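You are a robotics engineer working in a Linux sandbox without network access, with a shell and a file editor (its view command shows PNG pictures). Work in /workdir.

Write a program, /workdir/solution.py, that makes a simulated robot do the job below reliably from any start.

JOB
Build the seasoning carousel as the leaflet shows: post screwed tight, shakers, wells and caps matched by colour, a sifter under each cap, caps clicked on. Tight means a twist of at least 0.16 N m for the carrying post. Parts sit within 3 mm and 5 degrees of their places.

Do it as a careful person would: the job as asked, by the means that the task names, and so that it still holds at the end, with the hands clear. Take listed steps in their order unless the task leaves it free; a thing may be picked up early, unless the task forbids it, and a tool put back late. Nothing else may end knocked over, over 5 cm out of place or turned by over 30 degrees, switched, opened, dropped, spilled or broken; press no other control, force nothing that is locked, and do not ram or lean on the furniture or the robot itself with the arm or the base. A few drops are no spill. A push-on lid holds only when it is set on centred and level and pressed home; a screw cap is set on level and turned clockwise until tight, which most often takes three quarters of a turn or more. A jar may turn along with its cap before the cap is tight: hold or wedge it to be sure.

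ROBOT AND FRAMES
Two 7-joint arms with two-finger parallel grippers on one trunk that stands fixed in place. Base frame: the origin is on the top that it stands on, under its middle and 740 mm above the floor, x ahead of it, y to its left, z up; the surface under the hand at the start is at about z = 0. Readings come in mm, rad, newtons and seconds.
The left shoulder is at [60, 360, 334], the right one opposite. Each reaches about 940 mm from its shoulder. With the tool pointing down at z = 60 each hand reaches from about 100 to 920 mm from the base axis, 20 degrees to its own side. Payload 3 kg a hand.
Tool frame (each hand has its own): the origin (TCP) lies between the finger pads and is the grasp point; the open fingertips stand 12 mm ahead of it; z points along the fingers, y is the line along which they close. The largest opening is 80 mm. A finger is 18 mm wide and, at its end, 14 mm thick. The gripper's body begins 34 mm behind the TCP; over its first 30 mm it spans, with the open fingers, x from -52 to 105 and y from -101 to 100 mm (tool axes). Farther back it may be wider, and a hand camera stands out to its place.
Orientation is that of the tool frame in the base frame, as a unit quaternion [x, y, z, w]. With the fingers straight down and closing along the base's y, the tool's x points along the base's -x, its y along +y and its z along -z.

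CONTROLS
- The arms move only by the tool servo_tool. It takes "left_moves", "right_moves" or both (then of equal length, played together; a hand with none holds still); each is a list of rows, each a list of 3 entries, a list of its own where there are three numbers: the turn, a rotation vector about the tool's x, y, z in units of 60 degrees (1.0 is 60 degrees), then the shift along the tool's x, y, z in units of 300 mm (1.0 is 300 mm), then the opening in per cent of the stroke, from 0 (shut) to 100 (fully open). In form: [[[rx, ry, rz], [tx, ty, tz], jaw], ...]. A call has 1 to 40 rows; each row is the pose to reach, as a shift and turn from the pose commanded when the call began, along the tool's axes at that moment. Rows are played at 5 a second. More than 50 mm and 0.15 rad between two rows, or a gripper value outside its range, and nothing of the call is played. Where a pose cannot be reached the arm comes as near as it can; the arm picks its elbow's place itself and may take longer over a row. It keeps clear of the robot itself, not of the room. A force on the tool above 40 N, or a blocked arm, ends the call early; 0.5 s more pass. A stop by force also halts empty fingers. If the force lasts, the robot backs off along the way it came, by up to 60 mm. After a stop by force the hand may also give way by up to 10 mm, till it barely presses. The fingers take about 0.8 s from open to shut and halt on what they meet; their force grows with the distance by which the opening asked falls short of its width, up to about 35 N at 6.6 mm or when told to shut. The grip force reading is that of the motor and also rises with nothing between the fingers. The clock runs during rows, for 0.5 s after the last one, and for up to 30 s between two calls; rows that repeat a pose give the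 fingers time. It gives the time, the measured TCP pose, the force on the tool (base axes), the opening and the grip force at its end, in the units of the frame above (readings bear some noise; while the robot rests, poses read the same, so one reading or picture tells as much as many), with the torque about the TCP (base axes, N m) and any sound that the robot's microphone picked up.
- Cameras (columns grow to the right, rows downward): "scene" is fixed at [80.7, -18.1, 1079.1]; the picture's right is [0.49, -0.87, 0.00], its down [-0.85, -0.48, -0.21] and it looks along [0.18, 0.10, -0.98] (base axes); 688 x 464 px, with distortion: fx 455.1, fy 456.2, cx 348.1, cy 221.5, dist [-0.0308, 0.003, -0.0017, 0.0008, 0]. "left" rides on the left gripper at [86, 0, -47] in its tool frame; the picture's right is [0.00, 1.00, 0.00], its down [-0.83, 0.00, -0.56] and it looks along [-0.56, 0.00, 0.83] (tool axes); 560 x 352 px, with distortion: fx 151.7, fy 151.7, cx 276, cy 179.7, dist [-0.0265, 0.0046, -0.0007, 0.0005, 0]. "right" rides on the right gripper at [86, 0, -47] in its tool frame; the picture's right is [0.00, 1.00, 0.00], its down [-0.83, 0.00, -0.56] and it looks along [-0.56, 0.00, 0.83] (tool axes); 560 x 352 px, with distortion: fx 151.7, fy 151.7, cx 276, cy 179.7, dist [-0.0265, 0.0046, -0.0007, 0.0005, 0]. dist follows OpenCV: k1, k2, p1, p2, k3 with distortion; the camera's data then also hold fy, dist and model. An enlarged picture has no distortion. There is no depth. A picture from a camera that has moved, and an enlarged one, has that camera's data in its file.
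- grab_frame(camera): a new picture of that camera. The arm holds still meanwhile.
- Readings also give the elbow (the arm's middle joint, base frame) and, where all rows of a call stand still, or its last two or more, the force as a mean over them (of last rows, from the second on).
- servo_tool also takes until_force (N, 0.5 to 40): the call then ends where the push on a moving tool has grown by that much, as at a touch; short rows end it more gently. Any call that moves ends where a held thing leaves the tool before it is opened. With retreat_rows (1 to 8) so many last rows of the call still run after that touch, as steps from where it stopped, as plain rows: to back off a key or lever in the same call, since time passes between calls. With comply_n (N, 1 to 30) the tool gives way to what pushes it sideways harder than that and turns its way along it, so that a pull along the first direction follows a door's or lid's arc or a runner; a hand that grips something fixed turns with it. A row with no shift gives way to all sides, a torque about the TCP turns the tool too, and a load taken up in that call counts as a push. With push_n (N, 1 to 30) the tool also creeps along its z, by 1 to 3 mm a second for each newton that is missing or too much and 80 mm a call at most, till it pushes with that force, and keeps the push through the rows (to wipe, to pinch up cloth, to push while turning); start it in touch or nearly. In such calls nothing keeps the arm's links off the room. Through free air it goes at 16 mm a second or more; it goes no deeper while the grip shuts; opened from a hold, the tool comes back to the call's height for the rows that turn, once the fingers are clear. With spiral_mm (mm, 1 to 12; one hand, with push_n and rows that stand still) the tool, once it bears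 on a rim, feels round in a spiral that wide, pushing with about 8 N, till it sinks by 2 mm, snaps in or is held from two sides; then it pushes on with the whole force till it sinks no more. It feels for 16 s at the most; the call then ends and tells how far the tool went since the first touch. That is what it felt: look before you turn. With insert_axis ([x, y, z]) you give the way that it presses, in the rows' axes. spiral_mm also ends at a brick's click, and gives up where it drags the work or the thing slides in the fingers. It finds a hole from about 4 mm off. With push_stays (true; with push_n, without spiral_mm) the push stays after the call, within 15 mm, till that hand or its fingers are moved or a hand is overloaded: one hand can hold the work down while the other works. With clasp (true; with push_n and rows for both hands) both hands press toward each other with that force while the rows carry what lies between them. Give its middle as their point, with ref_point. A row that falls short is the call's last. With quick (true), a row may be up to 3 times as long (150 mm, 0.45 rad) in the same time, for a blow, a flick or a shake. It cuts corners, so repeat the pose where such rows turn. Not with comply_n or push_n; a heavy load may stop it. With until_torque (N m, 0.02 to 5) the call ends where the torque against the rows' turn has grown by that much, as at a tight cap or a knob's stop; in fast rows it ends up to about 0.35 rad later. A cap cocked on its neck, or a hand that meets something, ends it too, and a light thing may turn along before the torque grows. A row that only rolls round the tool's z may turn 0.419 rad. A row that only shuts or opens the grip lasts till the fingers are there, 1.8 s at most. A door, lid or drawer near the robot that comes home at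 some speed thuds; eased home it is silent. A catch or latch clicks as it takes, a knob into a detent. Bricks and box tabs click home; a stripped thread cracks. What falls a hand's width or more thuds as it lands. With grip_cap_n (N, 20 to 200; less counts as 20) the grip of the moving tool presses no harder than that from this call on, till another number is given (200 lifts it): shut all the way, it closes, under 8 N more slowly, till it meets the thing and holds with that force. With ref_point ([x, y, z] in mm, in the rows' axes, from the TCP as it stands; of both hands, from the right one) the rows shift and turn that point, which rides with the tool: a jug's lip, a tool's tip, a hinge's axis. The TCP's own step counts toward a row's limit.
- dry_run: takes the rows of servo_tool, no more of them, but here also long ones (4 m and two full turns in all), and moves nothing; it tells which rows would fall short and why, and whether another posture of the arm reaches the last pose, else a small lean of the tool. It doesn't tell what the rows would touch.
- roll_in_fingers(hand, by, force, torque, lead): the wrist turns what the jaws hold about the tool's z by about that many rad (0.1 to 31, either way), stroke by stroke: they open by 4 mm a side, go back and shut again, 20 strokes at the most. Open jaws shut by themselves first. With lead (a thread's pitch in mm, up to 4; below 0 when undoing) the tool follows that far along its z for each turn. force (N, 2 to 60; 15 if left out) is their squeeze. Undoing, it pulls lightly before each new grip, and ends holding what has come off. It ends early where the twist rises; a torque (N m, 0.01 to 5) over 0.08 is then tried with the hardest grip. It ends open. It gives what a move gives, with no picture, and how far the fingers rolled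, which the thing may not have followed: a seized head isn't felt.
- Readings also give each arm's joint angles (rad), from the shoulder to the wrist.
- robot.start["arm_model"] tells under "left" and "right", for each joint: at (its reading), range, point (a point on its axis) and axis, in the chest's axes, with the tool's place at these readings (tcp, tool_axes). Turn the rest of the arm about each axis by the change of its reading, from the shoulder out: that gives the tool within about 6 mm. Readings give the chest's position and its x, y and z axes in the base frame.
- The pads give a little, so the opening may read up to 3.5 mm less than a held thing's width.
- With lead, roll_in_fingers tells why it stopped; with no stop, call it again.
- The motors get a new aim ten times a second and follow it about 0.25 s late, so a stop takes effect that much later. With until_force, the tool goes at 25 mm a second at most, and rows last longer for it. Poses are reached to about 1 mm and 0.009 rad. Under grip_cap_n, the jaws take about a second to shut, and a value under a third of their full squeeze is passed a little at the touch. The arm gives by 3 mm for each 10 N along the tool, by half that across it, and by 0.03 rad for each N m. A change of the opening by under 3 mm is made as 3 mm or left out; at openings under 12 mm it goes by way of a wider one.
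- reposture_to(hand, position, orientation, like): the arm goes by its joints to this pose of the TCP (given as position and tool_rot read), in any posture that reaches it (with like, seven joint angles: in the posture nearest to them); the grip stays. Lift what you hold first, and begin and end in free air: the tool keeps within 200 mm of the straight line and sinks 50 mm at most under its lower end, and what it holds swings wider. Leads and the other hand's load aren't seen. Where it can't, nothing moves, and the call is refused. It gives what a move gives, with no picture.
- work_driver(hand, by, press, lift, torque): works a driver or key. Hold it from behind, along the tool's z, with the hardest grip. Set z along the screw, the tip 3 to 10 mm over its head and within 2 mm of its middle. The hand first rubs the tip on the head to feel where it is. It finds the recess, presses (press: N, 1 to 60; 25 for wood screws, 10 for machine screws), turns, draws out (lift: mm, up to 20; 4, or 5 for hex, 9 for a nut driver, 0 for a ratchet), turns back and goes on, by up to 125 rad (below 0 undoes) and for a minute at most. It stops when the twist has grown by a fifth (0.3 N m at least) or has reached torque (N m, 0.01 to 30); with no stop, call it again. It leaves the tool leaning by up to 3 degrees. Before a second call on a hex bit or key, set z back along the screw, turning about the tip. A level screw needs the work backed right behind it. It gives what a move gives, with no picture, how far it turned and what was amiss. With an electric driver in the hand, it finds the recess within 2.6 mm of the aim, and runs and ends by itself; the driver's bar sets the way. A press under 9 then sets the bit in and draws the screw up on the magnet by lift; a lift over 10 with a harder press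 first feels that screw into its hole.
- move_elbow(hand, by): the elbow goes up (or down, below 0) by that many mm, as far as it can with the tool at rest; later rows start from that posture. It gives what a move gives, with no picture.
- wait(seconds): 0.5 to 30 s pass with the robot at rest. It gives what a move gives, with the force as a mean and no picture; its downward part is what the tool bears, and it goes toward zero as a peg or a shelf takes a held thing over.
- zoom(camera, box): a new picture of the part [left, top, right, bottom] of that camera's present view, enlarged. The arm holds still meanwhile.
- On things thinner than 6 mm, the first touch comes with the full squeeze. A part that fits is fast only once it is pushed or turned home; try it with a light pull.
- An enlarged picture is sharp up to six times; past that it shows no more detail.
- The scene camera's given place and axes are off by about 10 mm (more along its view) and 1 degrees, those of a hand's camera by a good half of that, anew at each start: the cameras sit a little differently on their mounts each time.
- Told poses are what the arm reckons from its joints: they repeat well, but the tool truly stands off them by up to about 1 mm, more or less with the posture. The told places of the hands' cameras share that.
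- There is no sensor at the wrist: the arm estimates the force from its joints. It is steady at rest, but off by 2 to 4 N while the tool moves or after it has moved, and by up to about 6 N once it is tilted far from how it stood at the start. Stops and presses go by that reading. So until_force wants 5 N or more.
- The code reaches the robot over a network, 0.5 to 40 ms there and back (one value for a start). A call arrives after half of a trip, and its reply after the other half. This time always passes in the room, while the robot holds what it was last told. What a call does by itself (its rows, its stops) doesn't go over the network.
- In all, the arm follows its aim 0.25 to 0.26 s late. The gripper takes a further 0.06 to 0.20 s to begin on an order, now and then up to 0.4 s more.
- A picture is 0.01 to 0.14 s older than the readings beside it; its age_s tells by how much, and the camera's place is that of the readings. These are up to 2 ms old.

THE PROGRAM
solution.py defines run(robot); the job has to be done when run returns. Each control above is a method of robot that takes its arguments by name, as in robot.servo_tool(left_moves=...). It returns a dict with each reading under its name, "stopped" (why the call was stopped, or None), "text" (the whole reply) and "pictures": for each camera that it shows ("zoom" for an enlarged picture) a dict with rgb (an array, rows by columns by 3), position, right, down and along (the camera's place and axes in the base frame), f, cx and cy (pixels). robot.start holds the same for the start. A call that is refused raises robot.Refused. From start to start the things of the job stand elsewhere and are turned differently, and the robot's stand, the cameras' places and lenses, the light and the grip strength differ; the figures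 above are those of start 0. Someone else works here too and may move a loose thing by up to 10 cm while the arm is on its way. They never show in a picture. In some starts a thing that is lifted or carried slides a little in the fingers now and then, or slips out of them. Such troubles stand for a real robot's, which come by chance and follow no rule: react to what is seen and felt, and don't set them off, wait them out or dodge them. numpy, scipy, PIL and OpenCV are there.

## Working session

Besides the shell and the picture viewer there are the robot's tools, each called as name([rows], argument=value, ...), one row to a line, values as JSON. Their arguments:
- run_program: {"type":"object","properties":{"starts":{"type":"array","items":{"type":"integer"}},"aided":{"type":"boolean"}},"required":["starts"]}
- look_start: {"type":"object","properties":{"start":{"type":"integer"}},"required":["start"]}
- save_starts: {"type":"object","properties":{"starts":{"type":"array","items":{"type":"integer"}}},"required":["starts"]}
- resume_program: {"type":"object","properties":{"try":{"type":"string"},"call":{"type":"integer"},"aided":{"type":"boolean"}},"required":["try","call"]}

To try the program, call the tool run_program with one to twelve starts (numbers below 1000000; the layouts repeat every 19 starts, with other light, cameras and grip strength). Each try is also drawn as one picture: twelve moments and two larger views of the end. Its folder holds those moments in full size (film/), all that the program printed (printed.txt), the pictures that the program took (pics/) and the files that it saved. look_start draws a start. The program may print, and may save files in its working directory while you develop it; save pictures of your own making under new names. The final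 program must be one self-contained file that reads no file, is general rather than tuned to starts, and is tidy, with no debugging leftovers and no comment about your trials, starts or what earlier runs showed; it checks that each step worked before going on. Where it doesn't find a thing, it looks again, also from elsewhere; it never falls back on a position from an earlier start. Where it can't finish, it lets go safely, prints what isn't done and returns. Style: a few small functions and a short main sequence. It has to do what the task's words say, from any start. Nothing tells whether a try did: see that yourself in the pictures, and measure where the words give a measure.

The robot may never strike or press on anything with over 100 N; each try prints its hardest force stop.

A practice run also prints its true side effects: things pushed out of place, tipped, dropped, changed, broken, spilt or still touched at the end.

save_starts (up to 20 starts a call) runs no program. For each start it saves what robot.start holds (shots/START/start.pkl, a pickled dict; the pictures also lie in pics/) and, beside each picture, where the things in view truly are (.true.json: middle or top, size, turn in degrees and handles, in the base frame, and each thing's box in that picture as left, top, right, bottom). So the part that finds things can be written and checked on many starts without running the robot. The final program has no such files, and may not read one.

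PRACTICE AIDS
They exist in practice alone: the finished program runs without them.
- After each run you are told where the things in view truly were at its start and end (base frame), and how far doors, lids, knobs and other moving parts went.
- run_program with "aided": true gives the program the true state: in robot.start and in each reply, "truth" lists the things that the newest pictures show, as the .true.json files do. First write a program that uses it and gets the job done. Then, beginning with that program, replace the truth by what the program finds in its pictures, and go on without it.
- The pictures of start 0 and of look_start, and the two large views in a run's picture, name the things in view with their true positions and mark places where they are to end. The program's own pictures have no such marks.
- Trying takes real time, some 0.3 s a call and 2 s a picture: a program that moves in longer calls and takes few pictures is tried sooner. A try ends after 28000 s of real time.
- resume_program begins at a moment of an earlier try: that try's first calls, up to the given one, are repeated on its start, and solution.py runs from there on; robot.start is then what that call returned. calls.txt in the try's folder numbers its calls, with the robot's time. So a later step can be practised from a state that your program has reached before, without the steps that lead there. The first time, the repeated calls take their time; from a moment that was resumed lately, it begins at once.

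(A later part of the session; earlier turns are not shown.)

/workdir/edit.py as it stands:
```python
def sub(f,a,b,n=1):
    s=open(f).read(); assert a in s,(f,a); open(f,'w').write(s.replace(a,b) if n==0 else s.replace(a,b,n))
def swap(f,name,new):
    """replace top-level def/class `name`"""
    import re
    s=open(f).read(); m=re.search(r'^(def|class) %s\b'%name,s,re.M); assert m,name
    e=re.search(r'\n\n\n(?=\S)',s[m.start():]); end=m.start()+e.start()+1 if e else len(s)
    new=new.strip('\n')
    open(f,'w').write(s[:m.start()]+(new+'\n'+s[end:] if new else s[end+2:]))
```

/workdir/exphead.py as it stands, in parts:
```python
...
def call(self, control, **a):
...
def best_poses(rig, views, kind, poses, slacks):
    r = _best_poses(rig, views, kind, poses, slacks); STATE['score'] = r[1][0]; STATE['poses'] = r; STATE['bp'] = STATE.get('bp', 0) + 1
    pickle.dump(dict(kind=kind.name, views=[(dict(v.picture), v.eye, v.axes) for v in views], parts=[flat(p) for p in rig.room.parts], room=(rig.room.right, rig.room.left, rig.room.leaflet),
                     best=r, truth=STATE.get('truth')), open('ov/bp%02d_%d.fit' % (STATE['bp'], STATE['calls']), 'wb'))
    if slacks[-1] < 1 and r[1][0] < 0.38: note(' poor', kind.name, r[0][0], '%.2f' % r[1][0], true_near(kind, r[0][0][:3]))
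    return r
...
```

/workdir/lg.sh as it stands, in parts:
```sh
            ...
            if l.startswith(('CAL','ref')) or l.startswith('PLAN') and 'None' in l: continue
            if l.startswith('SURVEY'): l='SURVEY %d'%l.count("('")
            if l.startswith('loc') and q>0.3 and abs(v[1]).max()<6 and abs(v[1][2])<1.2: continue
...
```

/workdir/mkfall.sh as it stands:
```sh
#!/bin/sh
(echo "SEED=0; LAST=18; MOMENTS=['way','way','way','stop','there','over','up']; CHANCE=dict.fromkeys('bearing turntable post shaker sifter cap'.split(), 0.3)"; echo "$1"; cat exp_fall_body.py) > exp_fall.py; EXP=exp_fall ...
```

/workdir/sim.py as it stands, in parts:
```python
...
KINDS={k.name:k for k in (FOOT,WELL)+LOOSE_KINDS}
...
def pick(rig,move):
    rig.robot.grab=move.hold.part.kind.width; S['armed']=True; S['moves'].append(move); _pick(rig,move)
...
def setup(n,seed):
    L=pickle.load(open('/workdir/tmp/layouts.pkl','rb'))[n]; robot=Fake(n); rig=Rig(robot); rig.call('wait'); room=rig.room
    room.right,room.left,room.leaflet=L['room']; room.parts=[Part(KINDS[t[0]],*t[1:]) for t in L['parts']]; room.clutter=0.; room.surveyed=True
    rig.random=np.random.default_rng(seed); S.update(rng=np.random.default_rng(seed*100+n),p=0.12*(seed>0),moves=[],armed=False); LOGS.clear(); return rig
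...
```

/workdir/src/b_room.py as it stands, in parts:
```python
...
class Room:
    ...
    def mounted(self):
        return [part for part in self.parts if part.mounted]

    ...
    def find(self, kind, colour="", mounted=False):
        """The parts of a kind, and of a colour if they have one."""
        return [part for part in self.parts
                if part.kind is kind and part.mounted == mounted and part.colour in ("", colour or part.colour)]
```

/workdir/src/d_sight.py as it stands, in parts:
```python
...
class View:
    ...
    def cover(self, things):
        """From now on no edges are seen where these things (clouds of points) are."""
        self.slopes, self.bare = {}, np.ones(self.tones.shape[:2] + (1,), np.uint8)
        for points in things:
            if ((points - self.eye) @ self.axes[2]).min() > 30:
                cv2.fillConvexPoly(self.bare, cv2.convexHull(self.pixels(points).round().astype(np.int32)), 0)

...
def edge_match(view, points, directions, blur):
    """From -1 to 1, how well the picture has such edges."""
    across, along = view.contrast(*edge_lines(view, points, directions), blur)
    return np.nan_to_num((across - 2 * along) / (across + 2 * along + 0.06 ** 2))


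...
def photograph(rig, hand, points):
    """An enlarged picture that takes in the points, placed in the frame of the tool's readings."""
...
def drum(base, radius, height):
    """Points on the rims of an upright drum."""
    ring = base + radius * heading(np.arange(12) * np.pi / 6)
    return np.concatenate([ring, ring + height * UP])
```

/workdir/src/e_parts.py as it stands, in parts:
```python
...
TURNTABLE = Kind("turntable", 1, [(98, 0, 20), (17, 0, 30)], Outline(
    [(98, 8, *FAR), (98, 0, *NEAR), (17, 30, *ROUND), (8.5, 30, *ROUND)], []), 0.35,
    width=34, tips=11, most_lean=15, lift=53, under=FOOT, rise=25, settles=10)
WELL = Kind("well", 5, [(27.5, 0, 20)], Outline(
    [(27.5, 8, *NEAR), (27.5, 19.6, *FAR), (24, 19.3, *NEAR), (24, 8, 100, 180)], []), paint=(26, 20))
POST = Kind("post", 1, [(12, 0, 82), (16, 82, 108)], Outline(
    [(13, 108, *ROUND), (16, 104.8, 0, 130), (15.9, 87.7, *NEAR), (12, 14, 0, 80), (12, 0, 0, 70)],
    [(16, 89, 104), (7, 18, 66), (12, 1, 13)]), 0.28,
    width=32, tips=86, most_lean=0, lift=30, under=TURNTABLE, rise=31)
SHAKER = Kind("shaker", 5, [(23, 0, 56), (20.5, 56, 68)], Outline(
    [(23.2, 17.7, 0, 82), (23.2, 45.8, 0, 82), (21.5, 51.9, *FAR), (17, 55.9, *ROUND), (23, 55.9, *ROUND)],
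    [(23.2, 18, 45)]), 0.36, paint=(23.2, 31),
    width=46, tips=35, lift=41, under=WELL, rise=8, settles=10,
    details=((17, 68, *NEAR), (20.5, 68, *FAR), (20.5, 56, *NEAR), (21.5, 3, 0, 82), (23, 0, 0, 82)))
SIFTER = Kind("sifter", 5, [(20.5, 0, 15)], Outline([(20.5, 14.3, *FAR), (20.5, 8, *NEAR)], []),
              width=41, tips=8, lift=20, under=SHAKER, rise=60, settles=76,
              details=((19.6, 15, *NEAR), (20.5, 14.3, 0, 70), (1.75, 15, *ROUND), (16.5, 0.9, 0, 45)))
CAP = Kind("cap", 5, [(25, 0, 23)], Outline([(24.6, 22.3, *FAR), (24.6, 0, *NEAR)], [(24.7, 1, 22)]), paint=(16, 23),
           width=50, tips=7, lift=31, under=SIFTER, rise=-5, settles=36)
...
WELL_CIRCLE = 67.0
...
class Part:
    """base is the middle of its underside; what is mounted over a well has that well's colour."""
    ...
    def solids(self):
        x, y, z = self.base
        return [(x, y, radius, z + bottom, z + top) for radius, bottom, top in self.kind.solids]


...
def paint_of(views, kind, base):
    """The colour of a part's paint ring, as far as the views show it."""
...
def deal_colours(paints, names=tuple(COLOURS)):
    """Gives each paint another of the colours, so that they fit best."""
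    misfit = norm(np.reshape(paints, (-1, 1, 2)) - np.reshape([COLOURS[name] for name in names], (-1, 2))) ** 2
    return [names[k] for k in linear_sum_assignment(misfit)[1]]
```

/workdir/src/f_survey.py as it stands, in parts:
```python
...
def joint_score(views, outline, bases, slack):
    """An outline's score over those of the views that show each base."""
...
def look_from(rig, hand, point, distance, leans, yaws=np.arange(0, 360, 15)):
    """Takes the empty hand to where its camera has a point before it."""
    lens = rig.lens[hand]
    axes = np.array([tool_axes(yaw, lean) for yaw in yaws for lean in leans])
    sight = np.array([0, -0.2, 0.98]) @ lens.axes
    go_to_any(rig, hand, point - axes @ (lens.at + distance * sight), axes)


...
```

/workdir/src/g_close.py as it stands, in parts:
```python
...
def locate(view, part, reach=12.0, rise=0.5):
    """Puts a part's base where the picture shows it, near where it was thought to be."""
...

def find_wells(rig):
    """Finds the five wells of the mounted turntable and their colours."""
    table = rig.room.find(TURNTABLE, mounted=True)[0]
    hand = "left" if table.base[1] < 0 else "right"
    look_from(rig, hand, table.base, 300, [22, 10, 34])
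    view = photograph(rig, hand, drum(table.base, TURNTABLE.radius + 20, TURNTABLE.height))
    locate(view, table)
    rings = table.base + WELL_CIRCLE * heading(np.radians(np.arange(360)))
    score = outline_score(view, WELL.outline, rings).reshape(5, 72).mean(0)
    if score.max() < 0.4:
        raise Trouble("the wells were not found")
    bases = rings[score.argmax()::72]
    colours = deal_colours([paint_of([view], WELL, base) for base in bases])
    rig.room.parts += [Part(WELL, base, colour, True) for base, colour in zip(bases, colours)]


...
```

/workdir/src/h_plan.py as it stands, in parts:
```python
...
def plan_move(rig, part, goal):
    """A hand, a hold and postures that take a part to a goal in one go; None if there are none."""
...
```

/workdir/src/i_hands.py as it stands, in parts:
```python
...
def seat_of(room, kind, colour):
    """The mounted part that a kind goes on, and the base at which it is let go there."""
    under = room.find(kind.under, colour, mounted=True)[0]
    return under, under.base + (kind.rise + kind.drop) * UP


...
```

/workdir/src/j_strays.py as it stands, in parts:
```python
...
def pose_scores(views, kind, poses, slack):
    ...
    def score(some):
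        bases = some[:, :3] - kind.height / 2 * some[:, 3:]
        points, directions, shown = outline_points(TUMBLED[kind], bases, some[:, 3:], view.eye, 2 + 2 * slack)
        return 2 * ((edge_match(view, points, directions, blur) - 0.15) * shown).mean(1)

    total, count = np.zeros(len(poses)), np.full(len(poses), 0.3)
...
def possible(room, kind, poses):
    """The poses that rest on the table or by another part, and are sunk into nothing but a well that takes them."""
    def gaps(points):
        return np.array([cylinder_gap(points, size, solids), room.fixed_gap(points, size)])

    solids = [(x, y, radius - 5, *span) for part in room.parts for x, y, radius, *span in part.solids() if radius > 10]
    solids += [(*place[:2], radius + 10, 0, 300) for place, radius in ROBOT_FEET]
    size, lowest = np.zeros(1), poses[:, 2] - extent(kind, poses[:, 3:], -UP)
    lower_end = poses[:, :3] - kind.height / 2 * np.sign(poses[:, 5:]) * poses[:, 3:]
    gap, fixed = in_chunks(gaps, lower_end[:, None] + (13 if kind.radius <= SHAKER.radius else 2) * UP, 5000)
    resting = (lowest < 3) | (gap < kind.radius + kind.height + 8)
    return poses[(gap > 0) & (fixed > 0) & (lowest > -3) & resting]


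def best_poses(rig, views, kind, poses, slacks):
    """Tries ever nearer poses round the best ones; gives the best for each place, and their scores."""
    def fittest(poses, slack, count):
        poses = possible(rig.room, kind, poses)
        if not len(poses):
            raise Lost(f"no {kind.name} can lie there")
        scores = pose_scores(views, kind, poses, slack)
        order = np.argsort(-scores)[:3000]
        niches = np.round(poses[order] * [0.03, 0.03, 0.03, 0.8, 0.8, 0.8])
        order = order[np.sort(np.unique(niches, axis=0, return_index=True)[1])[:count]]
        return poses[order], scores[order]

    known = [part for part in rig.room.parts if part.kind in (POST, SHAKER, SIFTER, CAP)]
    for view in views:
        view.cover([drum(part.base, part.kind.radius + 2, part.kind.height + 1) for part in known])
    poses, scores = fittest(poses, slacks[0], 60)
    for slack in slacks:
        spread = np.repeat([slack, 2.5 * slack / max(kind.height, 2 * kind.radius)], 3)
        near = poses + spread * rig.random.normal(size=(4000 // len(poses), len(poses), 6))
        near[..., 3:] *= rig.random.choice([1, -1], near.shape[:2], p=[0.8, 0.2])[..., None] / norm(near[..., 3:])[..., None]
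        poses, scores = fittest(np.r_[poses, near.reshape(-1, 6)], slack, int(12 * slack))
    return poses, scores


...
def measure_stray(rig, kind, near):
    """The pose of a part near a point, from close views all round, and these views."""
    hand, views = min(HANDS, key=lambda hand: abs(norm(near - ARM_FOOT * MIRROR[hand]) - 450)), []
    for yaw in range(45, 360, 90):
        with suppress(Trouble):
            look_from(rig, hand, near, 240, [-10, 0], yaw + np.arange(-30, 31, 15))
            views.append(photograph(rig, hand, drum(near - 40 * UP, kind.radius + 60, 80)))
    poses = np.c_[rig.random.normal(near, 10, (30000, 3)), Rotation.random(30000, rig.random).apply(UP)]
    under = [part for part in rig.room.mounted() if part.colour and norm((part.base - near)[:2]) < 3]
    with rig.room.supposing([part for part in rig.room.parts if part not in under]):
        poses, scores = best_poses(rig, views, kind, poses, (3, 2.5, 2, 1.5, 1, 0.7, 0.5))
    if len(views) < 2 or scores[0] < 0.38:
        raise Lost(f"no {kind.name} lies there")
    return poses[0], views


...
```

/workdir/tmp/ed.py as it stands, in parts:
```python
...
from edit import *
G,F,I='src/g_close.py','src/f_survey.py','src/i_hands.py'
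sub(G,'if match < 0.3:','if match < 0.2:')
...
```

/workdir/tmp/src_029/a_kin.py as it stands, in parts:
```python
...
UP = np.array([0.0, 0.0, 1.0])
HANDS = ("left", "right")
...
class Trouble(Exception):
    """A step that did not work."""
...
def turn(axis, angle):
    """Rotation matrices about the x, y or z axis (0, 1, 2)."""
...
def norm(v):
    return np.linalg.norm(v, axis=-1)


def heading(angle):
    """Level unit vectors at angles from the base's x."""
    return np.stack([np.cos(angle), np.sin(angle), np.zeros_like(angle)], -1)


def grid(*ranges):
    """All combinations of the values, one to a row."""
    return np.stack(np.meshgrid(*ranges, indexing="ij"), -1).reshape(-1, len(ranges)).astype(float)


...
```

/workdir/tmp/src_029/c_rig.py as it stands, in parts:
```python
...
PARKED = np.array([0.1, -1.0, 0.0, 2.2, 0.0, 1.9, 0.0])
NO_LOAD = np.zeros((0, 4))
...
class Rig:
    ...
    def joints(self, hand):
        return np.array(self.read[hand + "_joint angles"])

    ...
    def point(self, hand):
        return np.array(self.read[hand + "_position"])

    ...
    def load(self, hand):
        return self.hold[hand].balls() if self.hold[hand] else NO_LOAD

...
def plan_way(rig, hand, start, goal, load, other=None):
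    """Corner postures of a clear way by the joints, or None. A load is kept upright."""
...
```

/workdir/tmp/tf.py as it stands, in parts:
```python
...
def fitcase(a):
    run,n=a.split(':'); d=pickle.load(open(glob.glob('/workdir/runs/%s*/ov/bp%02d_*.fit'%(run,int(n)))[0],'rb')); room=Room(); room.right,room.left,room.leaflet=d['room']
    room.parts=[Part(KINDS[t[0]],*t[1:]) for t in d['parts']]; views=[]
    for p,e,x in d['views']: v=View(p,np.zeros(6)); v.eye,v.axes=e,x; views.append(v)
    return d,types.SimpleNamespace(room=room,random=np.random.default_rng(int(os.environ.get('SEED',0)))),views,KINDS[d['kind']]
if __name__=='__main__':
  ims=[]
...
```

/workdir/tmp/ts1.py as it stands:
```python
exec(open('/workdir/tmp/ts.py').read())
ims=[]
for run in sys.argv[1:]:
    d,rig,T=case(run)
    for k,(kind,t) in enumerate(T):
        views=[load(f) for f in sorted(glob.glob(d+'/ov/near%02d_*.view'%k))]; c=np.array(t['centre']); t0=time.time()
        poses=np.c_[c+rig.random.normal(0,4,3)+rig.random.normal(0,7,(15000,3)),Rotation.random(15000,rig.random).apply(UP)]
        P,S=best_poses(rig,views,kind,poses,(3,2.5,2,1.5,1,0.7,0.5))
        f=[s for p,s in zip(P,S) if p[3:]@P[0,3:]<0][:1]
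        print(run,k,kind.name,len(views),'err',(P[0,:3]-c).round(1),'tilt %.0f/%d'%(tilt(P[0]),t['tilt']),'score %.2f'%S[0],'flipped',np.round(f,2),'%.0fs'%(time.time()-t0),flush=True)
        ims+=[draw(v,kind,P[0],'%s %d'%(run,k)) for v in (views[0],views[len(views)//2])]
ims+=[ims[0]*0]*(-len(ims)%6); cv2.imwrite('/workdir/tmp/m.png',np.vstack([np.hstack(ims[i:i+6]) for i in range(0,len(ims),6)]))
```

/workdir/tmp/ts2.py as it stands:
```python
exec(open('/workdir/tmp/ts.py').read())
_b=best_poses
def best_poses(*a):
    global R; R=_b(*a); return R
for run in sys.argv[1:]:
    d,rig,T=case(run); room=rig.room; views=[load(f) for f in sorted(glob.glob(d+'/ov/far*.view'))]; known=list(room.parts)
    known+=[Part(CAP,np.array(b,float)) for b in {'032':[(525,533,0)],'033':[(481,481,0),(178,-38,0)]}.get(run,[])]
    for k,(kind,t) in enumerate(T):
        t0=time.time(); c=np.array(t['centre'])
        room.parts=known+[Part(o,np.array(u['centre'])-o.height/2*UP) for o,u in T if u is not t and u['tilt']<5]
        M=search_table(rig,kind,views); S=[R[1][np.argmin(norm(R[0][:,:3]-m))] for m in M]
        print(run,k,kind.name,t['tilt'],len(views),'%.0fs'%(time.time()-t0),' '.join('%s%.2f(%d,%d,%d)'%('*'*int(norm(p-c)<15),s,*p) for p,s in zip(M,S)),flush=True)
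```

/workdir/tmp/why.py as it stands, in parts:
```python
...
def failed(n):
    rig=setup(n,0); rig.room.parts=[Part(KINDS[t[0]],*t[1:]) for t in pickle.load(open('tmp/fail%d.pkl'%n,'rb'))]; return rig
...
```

```bash
cd /workdir && python - <<'E'
from edit import *
sub('src/j_strays.py',"[(x, y, radius - 5, *span) for part in room.parts for x, y, radius, *span in part.solids() if radius > 10]","[(x, y, radius - 5, 0, top) for part in room.parts for x, y, radius, _, top in part.solids() if radius > 10]")
sub('tmp/tf.py',"views=[]\n","views=[]\n    if run=='034':\n        for p in room.mounted()[1:]: p.base=p.base-9*UP\n")
E
python tmp/tf.py 034:9 034:10; python tmp/ts2.py 032 | cut -c1-120
```

```text
034:9 cap 0.94(162,-200,12 t177) 0.56(324,-216,10 t175) 0.47(245,228,43 t145) 12s
034:10 cap 4 [247.3 149.4  43. ] tilt 141 score 0.59 was [246.4 149.6  20.5] 1.06 2s
032 0 cap 169 12 12s *1.20(266,-11,16) 0.65(322,-50,27) 0.59(387,199,10)
032 1 post 87 12 20s *0.43(549,-163,15) 0.23(682,-413,52) 0.18(67,-271,61)
032 2 bearing 20 12 12s *0.86(385,198,13) 0.59(267,-12,11) 0.58(341,24,22)
```

```bash
cd /workdir && python - <<'E'
from edit import *
swap('src/g_close.py','find_wells','''
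def well_places(views, table):
    """The bases of a turntable's five wells, and how well the views show them."""
    rings = table.base + WELL_CIRCLE * heading(np.radians(np.arange(360)))
    score = joint_score(views, WELL.outline, rings, 1.0).reshape(5, 72).mean(0)
    return rings[score.argmax()::72], score.max()


def find_wells(rig):
    """Finds the wells of the mounted turntable and their colours."""
    table = rig.room.find(TURNTABLE, mounted=True)[0]
    hand = "left" if table.base[1] < 0 else "right"
    look_from(rig, hand, table.base, 300, [22, 10, 34])
    view = photograph(rig, hand, drum(table.base, TURNTABLE.radius + 20, TURNTABLE.height))
    locate(view, table)
    bases, score = well_places([view], table)
    if score < 0.3:
        raise Trouble("the wells were not found")
    colours = deal_colours([paint_of([view], WELL, base) for base in bases])
    rig.room.parts += [Part(WELL, base, colour, True) for base, colour in zip(bases, colours)]
''')
sub('src/j_strays.py','''        return 2 * ((edge_match(view, points, directions, blur) - 0.15) * shown).mean(1)
''','''        match = edge_match(view, points, directions, blur)
        return 2 * ((match - 0.15) * shown * (match != 0)).mean(1) / (match != 0).mean(1).clip(0.6)
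''')
sub('src/j_strays.py','''    known = [part for part in rig.room.parts if part.kind in (POST, SHAKER, SIFTER, CAP)]
    for view in views:
        view.cover([drum(part.base, part.kind.radius + 2, part.kind.height + 1) for part in known])
''','''    cover_known(rig.room, views)
''')
sub('src/j_strays.py','def best_poses(','''def cover_known(room, views):
    """Hides the upright parts and the walls of the wells, whose edges could pass for a fallen part's."""
    shapes = [drum(part.base, part.kind.radius + 2, part.kind.height + 1) for part in room.parts
              if part.kind in (POST, SHAKER, SIFTER, CAP)]
    wall = np.c_[grid([22.5, 29], [-6, 6], [7, 21])]
    for view in views:
        view.cover([])
    for table in room.find(TURNTABLE) + room.find(TURNTABLE, mounted=True):
        shapes += [base + wall @ turn(2, k * np.pi / 8) for base in well_places(views, table)[0] for k in range(16)]
    for view in views:
        view.cover(shapes)


def best_poses(''')
sub('src/j_strays.py',"np.c_[grid([22.5, 29], [-6, 6], [7, 21])]","grid([22.5, 29], [-6, 6], [7, 21])")
E
python tmp/tf.py 034:9 034:10; python tmp/ts1.py 032 033 | cut -c1-120
```

```text
034:9 cap 0.96(162,-200,11 t178) 0.69(324,-215,9 t178) 0.48(359,-285,30 t136) 12s
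034:10 cap 4 [249.  149.7  43.9] tilt 145 score 0.25 was [246.4 149.6  20.5] 1.06 2s
032 0 cap 4 err [-0.6  0.1 -0.8] tilt 168/169 score 1.06 flipped [0.7] 3s
032 1 post 4 err [ 0.2 -0.1  0.8] tilt 87/87 score 0.53 flipped [0.16] 2s
032 2 bearing 4 err [-0.1  0.3 -0.7] tilt 19/20 score 0.88 flipped [] 2s
033 0 cap 4 err [ 0.2  0.5 -1.1] tilt 91/90 score 0.72 flipped [0.67] 2s
033 1 sifter 4 err [-0.7 -0.4 -0.3] tilt 2/0 score 0.79 flipped [0.55] 2s
033 2 sifter 4 err [ 0.2 -0.1 -1.1] tilt 2/0 score 0.77 flipped [0.6] 2s
033 3 sifter 4 err [ 0.4 -0.1 -0.8] tilt 6/0 score 0.76 flipped [0.6] 2s
033 4 shaker 4 err [ 0.4  0.8 -0.1] tilt 89/90 score 0.56 flipped [0.16] 3s
033 5 shaker 4 err [ 0.1  0.5 -0.7] tilt 1/0 score 0.66 flipped [0.53] 4s
033 6 post 4 err [-0.7  0.9  0.3] tilt 87/87 score 0.56 flipped [0.08] 3s
```

```bash
cd /workdir && timeout 570 python tmp/ts2.py 032 033 | cut -c1-120
```

```text
032 0 cap 169 12 13s *1.20(265,-12,17) 0.60(387,197,10) 0.45(326,-52,29)
032 1 post 87 12 19s *0.44(549,-163,14) 0.24(681,-412,50) 0.20(678,537,55)
032 2 bearing 20 12 12s *0.86(386,197,12) 0.59(267,-11,13) 0.37(174,253,8)
033 0 cap 90 12 13s *0.80(500,-276,23) 0.38(299,91,30)
033 1 sifter 0 12 16s *0.69(386,-400,14) 0.38(490,483,27)
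033 2 sifter 0 12 16s *0.71(508,-459,10) 0.41(327,-146,15) 0.37(489,478,28)
033 3 sifter 0 12 16s *0.64(340,-192,21) 0.42(326,-145,14) 0.34(490,478,27)
033 4 shaker 90 12 20s *0.37(245,-115,22) 0.18(498,-273,25)
033 5 shaker 0 12 20s *0.64(410,-195,52) 0.37(243,-114,22) 0.17(497,-274,24)
033 6 post 87 12 21s *0.30(423,233,14)
```

```bash
cd /workdir && sed -i 's/scores\[0\] < 0.38/scores[0] < 0.42/' src/j_strays.py && sed -i 's/r\[1\]\[0\] < 0.38/r[1][0] < 0.42/' exphead.py && ./mkfall.sh "SEED=1; CHANCE=dict(bearing=.8,turntable=.5,post=.5,shaker=.4,sifter=.4,cap=.4)"; python - <<'E'
from edit import *
sub('lg.sh',"            if l.startswith('SURVEY')","            if l.startswith('!!') and l.split()[1] in ('see_to','turn_over','measure_stray') or l.endswith('heard: thud'): continue\n            if l.startswith('SURVEY')")
E
```

```text
(no output)
```

run_program(starts=[115,120], aided=true)

```text
start 115: the program ran to its end; ended at 1698 s after 958 calls; force stops 0; side effects: none; picture: runs/035_start115/film.png
truly, at the start (base frame, mm): thrust bearing middle [301.0, -636.0, 5.0], turned -70.0 degrees; turntable middle [380.0, -425.0, 15.0], turned -70.0 degrees; salt shaker middle [406.0, 31.0, 34.0], turned -76.0 degrees; sifter middle [300.0, -86.0, 8.0], turned -66.0 degrees; sugar shaker middle [361.0, 238.0, 34.0], turned -125.0 degrees; sifter middle [178.0, -30.0, 8.0], turned -106.0 degrees; chilli shaker middle [402.0, -73.0, 34.0], turned -110.0 degrees; sifter middle [133.0, 64.0, 8.0], turned -81.0 degrees; pepper shaker middle [286.0, 82.0, 34.0], turned -97.0 degrees; sifter middle [287.0, 151.0, 8.0], turned -94.0 degrees; cumin shaker middle [328.0, 8.0, 34.0], turned -117.0 degrees; sifter middle [152.0, 190.0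, 8.0], turned -68.0 degrees; carrying post middle [372.0, -633.0, 54.0], turned -79.0 degrees; shaker cap middle [157.0, -567.0, 11.0], turned -90.0 degrees; shaker cap middle [181.0, -323.0, 11.0], turned -111.0 degrees; shaker cap middle [211.0, -417.0, 11.0], turned -114.0 degrees
truly, at the end (base frame, mm): turntable middle [299.0, -210.0, 40.0], turned -48.0 degrees; salt shaker middle [250.0, -254.0, 67.0], turned -2.0 degrees; sifter middle [478.0, 231.0, 8.0], turned 9.0 degrees; sugar shaker middle [326.0, -271.0, 67.0], turned -163.0 degrees; sifter middle [250.0, -254.0, 101.0], turned -159.0 degrees; chilli shaker middle [365.0, -202.0, 67.0], turned -27.0 degrees; sifter middle [381.0, -386.0, 8.0], turned 3.0 degrees; pepper shaker middle [312.0, -145.0, 67.0], turned 77.0 degrees; sifter middle [287.0, 151.0, 8.0], turned -94.0 degrees; cumin shaker middle [241.0, -175.0, 67.0], turned 41.0 degrees; sifter middle [152.0, 190.0, 8.0], turned -68.0 degrees; carrying post middle [298.0, -210.0, 110.0], turned -70.0 degrees; shaker cap middle [157.0, -567.0, 11.0], turned -90.0 degrees; shaker cap middle [439.0, 132.0, 11.0], turned -95.0 degrees; shaker cap middle [211.0, -417.0, 11.0], turned -114.0 degrees; shaker cap middle [130.0, -643.0, 11.0], turned -63.0 degrees
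failed

start 120: the program ran to its end; ended at 3761 s after 2256 calls; force stops 0; side effects: sc table was dropped, not set down; sc chilli was dropped, not set down; sc sugar was dropped, not set down; sc bearing was dropped, not set down; picture: runs/035_start120/film.png
truly, at the start (base frame, mm): thrust bearing middle [302.0, -377.0, 5.0], turned -103.0 degrees; turntable middle [396.0, -184.0, 15.0], turned -76.0 degrees; salt shaker middle [398.0, 229.0, 34.0], turned -113.0 degrees; sugar shaker middle [373.0, 473.0, 34.0], turned -98.0 degrees; sifter middle [181.0, 203.0, 8.0], turned -109.0 degrees; chilli shaker middle [350.0, 149.0, 34.0], turned -87.0 degrees; sifter middle [173.0, 321.0, 8.0], turned -109.0 degrees; pepper shaker middle [321.0, 352.0, 34.0], turned -87.0 degrees; sifter middle [291.0, 419.0, 8.0], turned -72.0 degrees; cumin shaker middle [302.0, 282.0, 34.0], turned -77.0 degrees; sifter middle [267.0, 487.0, 8.0], turned -70.0 degrees; carrying post middle [534.0, -348.0, 54.0], turned -65.0 degrees; shaker cap middle [138.0, -65.0, 11.0], turned -92.0 degrees; shaker cap middle [349.0, -458.0, 11.0], turned -111.0 degrees; shaker cap middle [215.0, -275.0, 11.0], turned -114.0 degrees; leaflet middle [653.0, 158.0, 133.0], turned -90.0 degrees
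truly, at the end (base frame, mm): turntable middle [301.0, 40.0, 40.0], turned -118.0 degrees; salt shaker middle [232.0, -149.0, 23.0], turned 83.0 degrees; sifter middle [420.0, 203.0, 8.0], turned 28.0 degrees; sugar shaker middle [253.0, -6.0, 67.0], turned 149.0 degrees; sifter middle [253.0, -6.0, 101.0], turned -141.0 degrees; chilli shaker middle [526.0, -6.0, 23.0], turned 137.0 degrees; sifter middle [735.0, -63.0, 9.0], turned 56.0 degrees; pepper shaker middle [369.0, 50.0, 67.0], turned 23.0 degrees; sifter middle [331.0, -17.0, 41.0], turned -86.0 degrees; cumin shaker middle [312.0, 106.0, 67.0], turned 47.0 degrees; sifter middle [353.0, 5.0, 49.0], turned -173.0 degrees; carrying post middle [301.0, 39.0, 110.0], turned -43.0 degrees; shaker cap middle [109.0, -243.0, 11.0], turned -58.0 degrees; shaker cap middle [138.0, -65.0, 11.0], turned -92.0 degrees; shaker cap middle [125.0, -136.0, 11.0], turned -94.0 degrees; shaker cap middle [349.0, -458.0, 11.0], turned -111.0 degrees
failed
```

```bash
cd /workdir; ./lg.sh 035_start115 170 | cut -c1-170 | head -90
```

```text
== 035_start115
86 STEP 0 bearing
102 SURVEY 18
131 STEP 1 turntable
207 lower [-0. 0. 13.4] w 33.8
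210 servo_tool right {'push_n': 8, 'spiral_mm': 3, } [299.9 -209.3 49.6] F [1.3 -0.2 -3.] w 33.8 the right tool went since the first touch: [-1.0, 1.2, 0.3] | stopped in 
247 STEP 3 shaker blue
259 !! locate blue shaker [407. 29. 0.] q 0.01 #32
259 !! fit_part the blue shaker is not where it was
272 SURVEY 15
287 FALL blue shaker way [415. -107. 165.]
291 !! fit_part the blue shaker is not held
338 SURVEY 14
338 SEARCH shaker [327. -384. 22.] 0.40 [144. -637. 40.] 0.24 [167. -556. 34.] 0.19 19s
356 STRAY shaker [327.8 -382.4 23.2] tilt 90 score 0.55 #36 TRUE [328.0, -382.0, 23.0] tilt 90 55s
356 TURN blue shaker left lean 0 tilt 90 -> lean 80 tilt 10 [400. -448. 4.] cost 3.6 0s
400 STRAY shaker [401. -447.9 34.7] tilt 1 score 0.74 #38 TRUE [401.0, -447.0, 34.0] tilt 0 40s
400 STANDS blue shaker [400.3 -448.3 0.] False
429 STEP 4 shaker yellow
448 FALL yellow shaker way [414. 196. 126.]
452 !! fit_part the yellow shaker is not held
500 SURVEY 13
500 SEARCH shaker [452. 284. 23.] 0.48 [162. 190. 36.] 0.27 [144. -637. 41.] 0.22 21s
521 STRAY shaker [451.8 285.4 24.7] tilt 90 score 0.63 #50 TRUE [452.0, 285.0, 23.0] tilt 90 57s
521 TURN yellow shaker right lean 0 tilt 90 -> lean 80 tilt 10 [360. 232. 5.] cost 3.5 0s
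567 STRAY shaker [358.1 231.3 35.4] tilt 2 score 0.63 #52 TRUE [358.0, 231.0, 34.0] tilt 0 36s
567 STANDS yellow shaker [358.5 232.4 0.] False
689 STEP 8 sifter blue
712 FALL sifter over [251. -253. 113.]
715 !! lower the sifter is not held
717 !! fit_part the sifter is not held
766 SURVEY 9
766 SEARCH sifter [45. -261. 25.] 0.59 [39. 260. 33.] 0.54 [160. 198. 12.] 0.49 17s
767 poor sifter [32.71 -260.13 35.48 0.99 -0.07 -0.14] 0.00 TRUE [249.0, -254.0, 101.0] tilt 0
767 poor sifter [52.17 256.39 19.22 -0.74 0.37 -0.55] 0.00 TRUE [152.0, 190.0, 8.0] tilt 0
781 poor sifter [160.44 184.69 18.22 -0.7 0.41 -0.59] 0.39 TRUE [152.0, 190.0, 8.0] tilt 0
801 poor sifter [245.7 -249.22 77.94 0.24 -0.46 0.86] 0.35 TRUE [249.0, -254.0, 101.0] tilt 0
801 !! fit_part no clear way for the left arm
801 !! fit_part no clear way for the left arm
801 !! fit_part no clear way for the left arm
820 loc blue shaker [253.4 -254.8 33.] d [3.5 -1.9 0.] q 0.23 #90
824 lower [-0.1 -0.9 15.] w 39.6
827 servo_tool left {'push_n': 8, 'spiral_mm': 3, } [255.3 -254.1 129.] F [-2.3 0.3 9.2] w 38.9 the left tool went since the first touch: [1.9, 1.8, 0.0]
839 lower [-0.3 -1.7 15.2] w 39.1
842 servo_tool left {'push_n': 8, 'spiral_mm': 3, } [252. -253.9 129.2] F [-2.1 0.7 9.2] w 39.1 the left tool went since the first touch: [0.5, 1.3, -0.5]
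850 !! locate blue shaker [251.85 -254.24 33.] q 0.16 #98
850 !! fit_part the blue shaker is not where it was
914 SURVEY 9
914 SEARCH sifter [51. -260. 32.] 0.60 [157. 200. 10.] 0.46 [169. -551. 8.] 0.46 16s
915 poor sifter [54.11 -263.57 36.05 0.91 -0.4 0.1] 0.00 TRUE [250.0, -254.0, 101.0] tilt 0
929 poor sifter [157.75 193.76 12.28 -0.34 0.08 -0.94] 0.37 TRUE [152.0, 190.0, 8.0] tilt 0
935 poor sifter [174.96 -574.26 29.13 0.56 0.51 -0.65] 0.30 TRUE [381.0, -386.0, 8.0] tilt 0
955 poor sifter [245.93 -256.65 79.1 0.28 0.31 0.91] 0.32 TRUE [250.0, -254.0, 101.0] tilt 0
955 !! fit_part no clear way for the left arm
955 !! fit_part no clear way for the left arm
955 with close_work(rig, hand, [move.pick] * 2):
<run_path>.Trouble: no clear way for the left arm
```

```bash
cd /workdir && ./lg.sh 035_start120 150 | cut -c1-150 | grep -v -e 'is not held' | head -120
```

```text
== 035_start120
87 STEP 0 bearing
122 SURVEY 18
137 FALL bearing way [312. -322. 138.]
179 SURVEY 18
202 STRAY bearing [308. -323.4 3.7] tilt 1 score 0.98 #4 TRUE [308.0, -323.0, 5.0] tilt 0 55s
202 STANDS bearing [307.9 -323.5 -0.] False
234 STEP 1 turntable
250 FALL red shaker stop [349. 149. 115.]
299 SURVEY 16
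299 SEARCH shaker [317. 181. 24.] 0.34 [357. -440. 36.] 0.21 21s
320 STRAY shaker [317.6 182.1 22.7] tilt 90 score 0.54 #16 TRUE [318.0, 183.0, 23.0] tilt 90 59s
320 TURN red shaker left lean -15 tilt 90 -> lean 75 tilt 0 [420. 324. 0.] cost 6.3 0s
329 REFUSED reposture_to was refused: it found no way there; nothing moved
330 REFUSED reposture_to was refused: it found no way there; nothing moved
330 !! fit_part no clear way for the left arm
331 REFUSED reposture_to was refused: it found no way there; nothing moved
332 REFUSED reposture_to was refused: it found no way there; nothing moved
333 REFUSED reposture_to was refused: it found no way there; nothing moved
334 REFUSED reposture_to was refused: it found no way there; nothing moved
389 FALL turntable stop [393. -185. 128.]
427 SURVEY 17
448 STRAY turntable [393.7 -184.4 15.6] tilt 1 score 0.72 #27 TRUE [394.0, -184.0, 15.0] tilt 0 52s
448 STANDS turntable [393.5 -184.3 0.] False
472 STEP 2 post
485 FALL post stop [532. -350. 105.]
536 SURVEY 15
536 SEARCH post [630. -379. 16.] 0.36 21s
557 STRAY post [631.5 -378.1 14.4] tilt 87 score 0.67 #38 TRUE [632.0, -378.0, 14.0] tilt 87 50s
557 TURN post right lean 0 tilt -87 -> lean 3 tilt -90 [480. -196. 16.] cost 0.5 0s
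594 STRAY post [531.8 -209.9 14.5] tilt 86 score 0.64 #40 TRUE [532.0, -210.0, 14.0] tilt 87 30s
594 TURN post left lean 0 tilt 86 -> lean 86 tilt 0 [440. -116. 0.] cost 1.1 1s
610 lower [2. 0.8 0.7] w 30.8
637 STRAY post [441. -115.6 54.8] tilt 0 score 0.60 #42 TRUE [441.0, -115.0, 54.0] tilt 0 38s
637 STANDS post [440.9 -115.8 0.] False
661 lower [0.1 0.4 5.3] w 31.9
706 STEP 4 shaker yellow
725 FALL yellow shaker stop [382. 484. 113.]
778 SURVEY 13
778 SEARCH shaker [395. 431. 22.] 0.46 [356. -440. 35.] 0.23 [49. 466. 24.] 0.21 21s
799 STRAY shaker [395.5 433.2 23.3] tilt 91 score 0.60 #61 TRUE [396.0, 433.0, 23.0] tilt 90 57s
799 TURN yellow shaker left lean 0 tilt 91 -> lean 81 tilt 10 [400. 244. 5.] cost 5.4 0s
816 lower [0.9 -0. -1.5] w 44.8
840 STRAY shaker [400.9 246.2 33.7] tilt 0 score 0.64 #63 TRUE [401.0, 246.0, 34.0] tilt 0 32s
840 STANDS yellow shaker [400.9 246.5 -0.] False
1031 STEP 10 sifter red
1032 PLAN sifter [170. 319. 0.] -> [380. -136. 0.] right 57 cost 10.8 1.0s
1073 FALL sifter there [401. 18. 178.]
1123 SURVEY 7
1123 SEARCH sifter [51. 457. 25.] 0.53 [360. -441. 13.] 0.42 [224. -259. 8.] 0.35 14s
1124 poor sifter [52.55 455.58 49.39 0.9 -0.18 -0.39] 0.00 TRUE [267.0, 487.0, 8.0] tilt 0
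1145 poor sifter [365.32 -457.79 17.42 -0.69 -0.05 -0.73] 0.12 TRUE [313.0, -26.0, 101.0] tilt 0
1167 poor sifter [223.7 -262.28 18.23 -0.53 -0.64 -0.55] 0.15 TRUE [313.0, -26.0, 101.0] tilt 0
1186 STRAY sifter [365.6 28.8 82.6] tilt 174 score 0.84 #117 TRUE [313.0, -26.0, 101.0] tilt 0 30s
1186 TURN sifter right lean -30 tilt 186 -> lean 66 tilt 90 [420. -116. 32.] cost 4.9 2s
1209 loc sifter [360.4 27.9 89.9] d [-6. -0.9 -0.] q 0.44 #120
1223 lower [-0.6 -0.1 8.] w 37.8
1226 servo_tool right {'push_n': 8, 'spiral_mm': 3, } [366.6 23.2 123.8] F [-0.9 2.2 -0.3] w 2.0 the right tool went since the first touch: [2.6, -4.8
1275 SURVEY 7
1275 SEARCH sifter [47. 455. 29.] 0.51 [232. 27. 108.] 0.47 [361. -443. 10.] 0.37 11s
1276 poor sifter [60.41 474.88 34.61 0.4 -0.19 0.9] 0.00 TRUE [267.0, 487.0, 8.0] tilt 0
1294 poor sifter [234.63 26.77 106.38 -0.16 0.06 -0.99] 0.30 TRUE [234.0, 27.0, 101.0] tilt 0
1315 poor sifter [364.9 -453.45 17.29 -0.71 -0.16 -0.68] 0.11 TRUE [293.0, -27.0, 101.0] tilt 0
1340 poor sifter [359.78 10.94 40.74 0.25 0.16 -0.95] 0.37 TRUE [293.0, -27.0, 101.0] tilt 0
1357 loc red shaker [357.8 14.1 33.] d [-6.6 -14. -0.] q 0.27 #128
1360 FALL sifter over [358. 13. 113.]
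1409 SURVEY 6
1409 SEARCH sifter [362. -443. 11.] 0.39 [154. -56. 7.] 0.39 [222. -257. 6.] 0.38 12s
1430 poor sifter [369.07 -458.62 19. -0.92 0.01 -0.38] 0.15 TRUE [293.0, -27.0, 101.0] tilt 0
1453 poor sifter [148.66 -56.17 17.86 -0.63 -0.46 -0.63] 0.21 TRUE [293.0, -27.0, 101.0] tilt 0
1473 poor sifter [227.61 -261.98 18.86 -0.72 -0.61 -0.32] 0.17 TRUE [293.0, -27.0, 101.0] tilt 0
1492 STRAY sifter [358.1 11.2 52.4] tilt 173 score 0.54 #130 TRUE [360.0, 12.0, 41.0] tilt 0 25s
1492 !! plan_turn the fallen sifter is out of reach
1492 !! fit_part the fallen sifter is out of reach
1514 lower [-0.3 0.4 -4.1] w 39.5
1521 loc sifter [356.1 9.2 93.] d [1.3 -2.5 -0.] q 0.26 #138
1521 STEP 11 sifter black
1522 !! fit_part no sifter was found
1568 SURVEY 5
1568 SEARCH sifter [47. 455. 26.] 0.54 [360. -442. 10.] 0.42 [221. -257. 9.] 0.36 17s
1569 poor sifter [18.28 450.95 21.09 0.81 -0.11 -0.58] 0.00 TRUE [234.0, 27.0, 101.0] tilt 0
1590 poor sifter [370.07 -455.99 19.51 -0.91 -0.02 -0.41] 0.12 TRUE [293.0, -27.0, 101.0] tilt 0
1612 poor sifter [223.83 -263.4 17.76 -0.45 -0.62 -0.64] 0.16 TRUE [293.0, -27.0, 101.0] tilt 0
1632 STRAY sifter [346.2 86.9 82.6] tilt 176 score 0.53 #139 TRUE [362.0, 43.0, 49.0] tilt 47 27s
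1632 TURN sifter right lean -30 tilt 176 -> lean 70 tilt 76 [420. -116. 36.] cost 5.0 5s
1645 SEARCH sifter [47. 454. 22.] 0.52 [361. -442. 9.] 0.43 [154. -55. 6.] 0.38 14s
1648 poor sifter [56.4 463.39 24.58 0. 0.72 -0.7] 0.00 TRUE [234.0, 27.0, 101.0] tilt 0
1669 poor sifter [365.34 -458.44 16.73 -0.64 0.04 -0.77] 0.10 TRUE [293.0, -27.0, 101.0] tilt 0
1692 poor sifter [148.52 -55.81 18.11 -0.63 -0.44 -0.64] 0.20 TRUE [293.0, -27.0, 101.0] tilt 0
1709 poor sifter [343.46 98.85 64.28 0.06 -0.52 0.85] 0.23 TRUE [362.0, 43.0, 49.0] tilt 47
1717 loc sifter [360.4 97.3 90.2] d [11.2 7.7 0.] q 0.25 #142
1770 SURVEY 5
1770 SEARCH sifter [52. 456. 24.] 0.51 [269. -20. 109.] 0.44 [360. -443. 11.] 0.43 14s
1771 poor sifter [53.61 440.8 30.65 -0.52 -0.5 0.69] 0.00 TRUE [271.0, -19.0, 101.0] tilt 0
1792 STRAY sifter [269.5 -20.7 107.5] tilt 175 score 0.42 #143 TRUE [271.0, -19.0, 101.0] tilt 0 28s
1792 TURN sifter right lean 57 tilt -175 -> lean -42 tilt -76 [300. -156. 24.] cost 3.8 2s
1819 poor sifter [360.58 -449.22 16.37 -0.54 -0.25 -0.8] 0.16 TRUE [337.0, -14.0, 41.0] tilt 0
1843 STRAY sifter [365.4 56.5 85.5] tilt 176 score 0.60 #145 TRUE [356.0, 10.0, 49.0] tilt 46 33s
1843 TURN sifter right lean 57 tilt -176 -> lean -43 tilt -76 [420. -116. 26.] cost 5.0 1s
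1856 SEARCH sifter [48. 455. 21.] 0.51 [362. -443. 10.] 0.44 [233. 50. 110.] 0.41 11s
1859 poor sifter [37.77 467.38 28.04 -0.19 -0.44 0.88] 0.00 TRUE [238.0, 63.0, 101.0] tilt 0
1880 poor sifter [368.64 -452.18 19.63 -0.85 -0.24 -0.47] 0.11 TRUE [337.0, -14.0, 41.0] tilt 0
1898 STRAY sifter [238.1 63.5 108.8] tilt 166 score 0.53 #147 TRUE [238.0, 63.0, 101.0] tilt 0 25s
1898 TURN sifter left lean -30 tilt 166 -> lean 60 tilt 76 [280. -156. 23.] cost 4.9 1s
1941 STRAY sifter [292.9 -161.4 6.3] tilt 180 score 0.89 #149 20s
1941 TURN sifter left lean -30 tilt 180 -> lean 74 tilt 76 [340. -216. 42.] cost 3.9 7s
1954 lower [-0.8 0.1 -1.9] w 38.9
1982 STRAY sifter [359.8 -190.6 7.5] tilt 1 score 0.80 #151 TRUE [360.0, -191.0, 8.0] tilt 0 31s
1982 STANDS sifter [359.7 -190.5 -0.] False
1993 loc sifter [359.6 68.1 93.] d [-2.3 7. 0.] q 0.33 #154
1994 !! fit_part no clear way in for the sifter
2002 loc sifter [360.1 61. 93.] d [0.6 -7.1 -0.] q 0.40 #155
2005 loc sifter [353.5 66. 93.] d [-6.6 5.1 0.] q 0.46 #156
2056 SURVEY 6
2056 SEARCH sifter [361. -443. 9.] 0.42 [329. -20. 51.] 0.39 [222. -259. 8.] 0.38 17s
2077 poor sifter [368.83 -452.24 19. -0.89 -0.3 -0.33] 0.13 TRUE [331.0, -17.0, 41.0] tilt 0
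2095 STRAY sifter [330.9 -17.2 40.8] tilt 4 score 0.45 #157 TRUE [331.0, -17.0, 41.0] tilt 0 27s
2095 !! plan_turn the fallen sifter is out of reach
2095 !! fit_part the fallen sifter is out of reach
2112 !! locate black shaker [344.21 87.08 33.] q 0.11 #162
```

```bash
cd /workdir && cat exp_slip_body.py | head -50; for d in runs/030_start*; do echo $d; cut -c1-260 $d/printed.txt | head -30; done
```

```text
def run(robot):
    rig=by_truth(robot); room=rig.room; out=[]
    for kind,N in ((CAP,14),(SHAKER,8)):
        best=None
        for part in sorted([p for p in room.parts if p.kind is kind],key=lambda p:norm(p.base-[330,0,0]))[:3]:
            hold=planned_hold(part,0,False)
            for hand in HANDS:
                q,c=reaches(rig,hand,hold,part.base)
                if len(q) and (not best or c.min()<best[0]): best=c.min(),hand,hold,q[np.argsort(c)[:3]]
        if not best: continue
        _,hand,hold,q=best; part=hold.part; park(rig,OTHER[hand]); travel(rig,hand,q); axes=tool_axes(rig.yaw(hand),0)
        part.base=np.r_[true_of(rig,hand,part)['centre'][:2],0]
        for k in range(N):
            grip=part.base-axes@hold.base; rig.jaw[hand]=kind.width+14
            rig.glide(hand,grip+30*UP,axes,15.); rig.glide(hand,grip,axes,5.,until_force=12); rig.set_jaw(hand,0); t0=rig.read['time_s']; z0=rig.point(hand)[2]; lost=None
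            for d,step in (([0,0,30],8.),([0,0,100],15.),([40,0,130],5.),([0,0,130],5.),([0,0,90],5.),([0,0,25],15.)):
                r=rig.glide(hand,grip+d,axes,step)
                if rig.width(hand)<kind.width-6 or r['stopped']: lost='LOST t %.1f lift %.0f'%(r['time_s']-t0,rig.point(hand)[2]-z0); break
            if lost:
                rig.set_jaw(hand,80); rig.glide(hand,grip+110*UP,axes); t=true_of(rig,hand,part)
                out.append('%s#%d %s moved %s z %s tilt %s'%(kind.name,k,lost,(np.array(t['centre'][:2])-part.base[:2]).round(),t['centre'][2],t['tilt']))
                if t['tilt']>3 or t['centre'][2]>kind.height/2+3: room.parts.remove(part); break
                part.base=np.r_[t['centre'][:2],0]; continue
            rig.glide(hand,grip-4*UP,axes,2.,until_force=6); dz=rig.point(hand)[2]-z0
            if dz>1.2: out.append('%s#%d slid %.1f'%(kind.name,k,dz))
            rig.set_jaw(hand,kind.width+14); rig.glide(hand,grip+30*UP,axes,10.)
        rig.set_jaw(hand,80); rig.glide(hand,grip+130*UP,axes)
    print('; '.join(out) or 'nothing')
runs/030_start125
cap#0 LOST t 0.7 lift 0 moved [-63.  79.] z 11.0 tilt 0; shaker#3 LOST t 9.2 lift 102 moved [-91.  18.] z 23.0 tilt 90
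runs/030_start126
cap#11 LOST t 10.4 lift 89 moved [-63. -19.] z 11.0 tilt 180
runs/030_start130
cap#0 LOST t 1.3 lift 30 moved [3. 4.] z 11.0 tilt 0; cap#5 LOST t 1.5 lift 31 moved [-3. -4.] z 11.0 tilt 0; cap#8 LOST t 12.0 lift 26 moved [-3. -7.] z 11.0 tilt 0; cap#11 LOST t 11.9 lift 25 moved [ 6. -7.] z 11.0 tilt 0
runs/030_start2
shaker#2 LOST t 4.6 lift 119 moved [ 20. -99.] z 34.0 tilt 0; shaker#5 LOST t 1.8 lift 30 moved [ 3. -4.] z 34.0 tilt 0
```

```bash
cd /workdir && cat > tmp/rw.py <<'E'
exec(open('/workdir/sim.py').read().split("if __name__")[0])
s=pickle.load(open('/workdir/runs/035_start115/failed.pkl','rb'))
rig=setup(1,0); room=rig.room; room.right,room.left,room.leaflet=s['room']; room.parts=[Part(KINDS[t[0]],*t[1:]) for t in s['parts']]
for h in HANDS: rig.robot.q[h]=np.array(s['read'][h+'_joint angles'])
rig.call('wait')
for h in HANDS: print(h,rig.joints(h),rig.point(h),rig.gaps(h,rig.joints(h)[None]).ravel())
for k in range(6):
    t=time.time(); w=plan_way(rig,'left',rig.joints('left'),PARKED,NO_LOAD); print(w and len(w),round(time.time()-t,1),end='; ')
E
python tmp/rw.py; tail -12 runs/035_start115/log.txt | cut -c1-200 | head -5; sed -n '935,960p' runs/035_start115/calls.txt | awk '{printf "%s ",$4}'
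```

```text
left [ 0.56  0.61  0.8   1.55 -0.29  1.25 -2.02] [ 286.5  -263.1   271.65] [23.77 95.39]
right [ 0.1 -1.   0.   2.2  0.   1.9 -0. ] [ 262.27 -339.87  587.71] [ 23.77 396.78]
2 0.0; 2 0.0; 2 0.0; 2 0.0; 2 0.0; 2 0.0;  955  1681 !! fit_part no clear way for the left arm
 955  1681   with close_work(rig, hand, [move.pick] * 2):
         ~~~~~~~~~~^^^^^^^^^^^^^^^^^^^^^^^^^^^^
    return next(self.gen)
zoom reposture_to reposture_to reposture_to reposture_to reposture_to wait zoom reposture_to wait zoom reposture_to reposture_to reposture_to reposture_to wait zoom reposture_to reposture_to wait zoom reposture_to reposture_to reposture_to 
```

```bash
cd /workdir && grep PLAN runs/035_start115/log.txt | tail -3; cat >> tmp/rw.py <<'E'
print()
seat=seat_of(room,SIFTER,'blue')[1]; part=min(room.find(SIFTER),key=lambda p:norm(p.base-seat))
for k in range(3):
    m=plan_move(rig,part,seat); print(m.hand,m.hold.lean,m.pick,rig.gaps(m.hand,m.pick[None]).ravel(),rig.gaps('right',PARKED[None],other=rig.joints('left')).ravel())
    for st in rig.joints('left'),PARKED: print([(lambda w:w and len(w))(plan_way(rig,m.hand,st,m.pick,NO_LOAD)) for _ in range(4)])
E
python tmp/rw.py | tail -9
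```

```text
 801  1395 PLAN sifter [133.  63.   0.] -> [ 250. -253.   93.] left -15 cost 4.3 8.5s
 955  1681 PLAN sifter [ 380. -389.    0.] -> [ 252. -254.   93.] left 15 cost 2.7 2.3s
 955  1681 PLAN sifter [ 380. -389.    0.] -> [ 252. -254.   93.] left -15 cost 2.9 2.4s
left -15 [ 0.55  1.27  1.    1.14 -0.92  0.97 -0.38] [28.37 57.53] [ 23.38 396.41]
[2, 2, 2, 2]
[2, 2, 2, 2]
left -15 [ 0.55  1.27  1.    1.14 -0.92  0.97 -0.38] [28.37 57.53] [ 23.38 396.41]
[2, 2, 2, 2]
[2, 2, 2, 2]
left -15 [ 0.55  1.27  1.    1.14 -0.92  0.97 -0.38] [28.37 57.53] [ 23.38 396.41]
[2, 2, 2, 2]
[2, 2, 2, 2]
```

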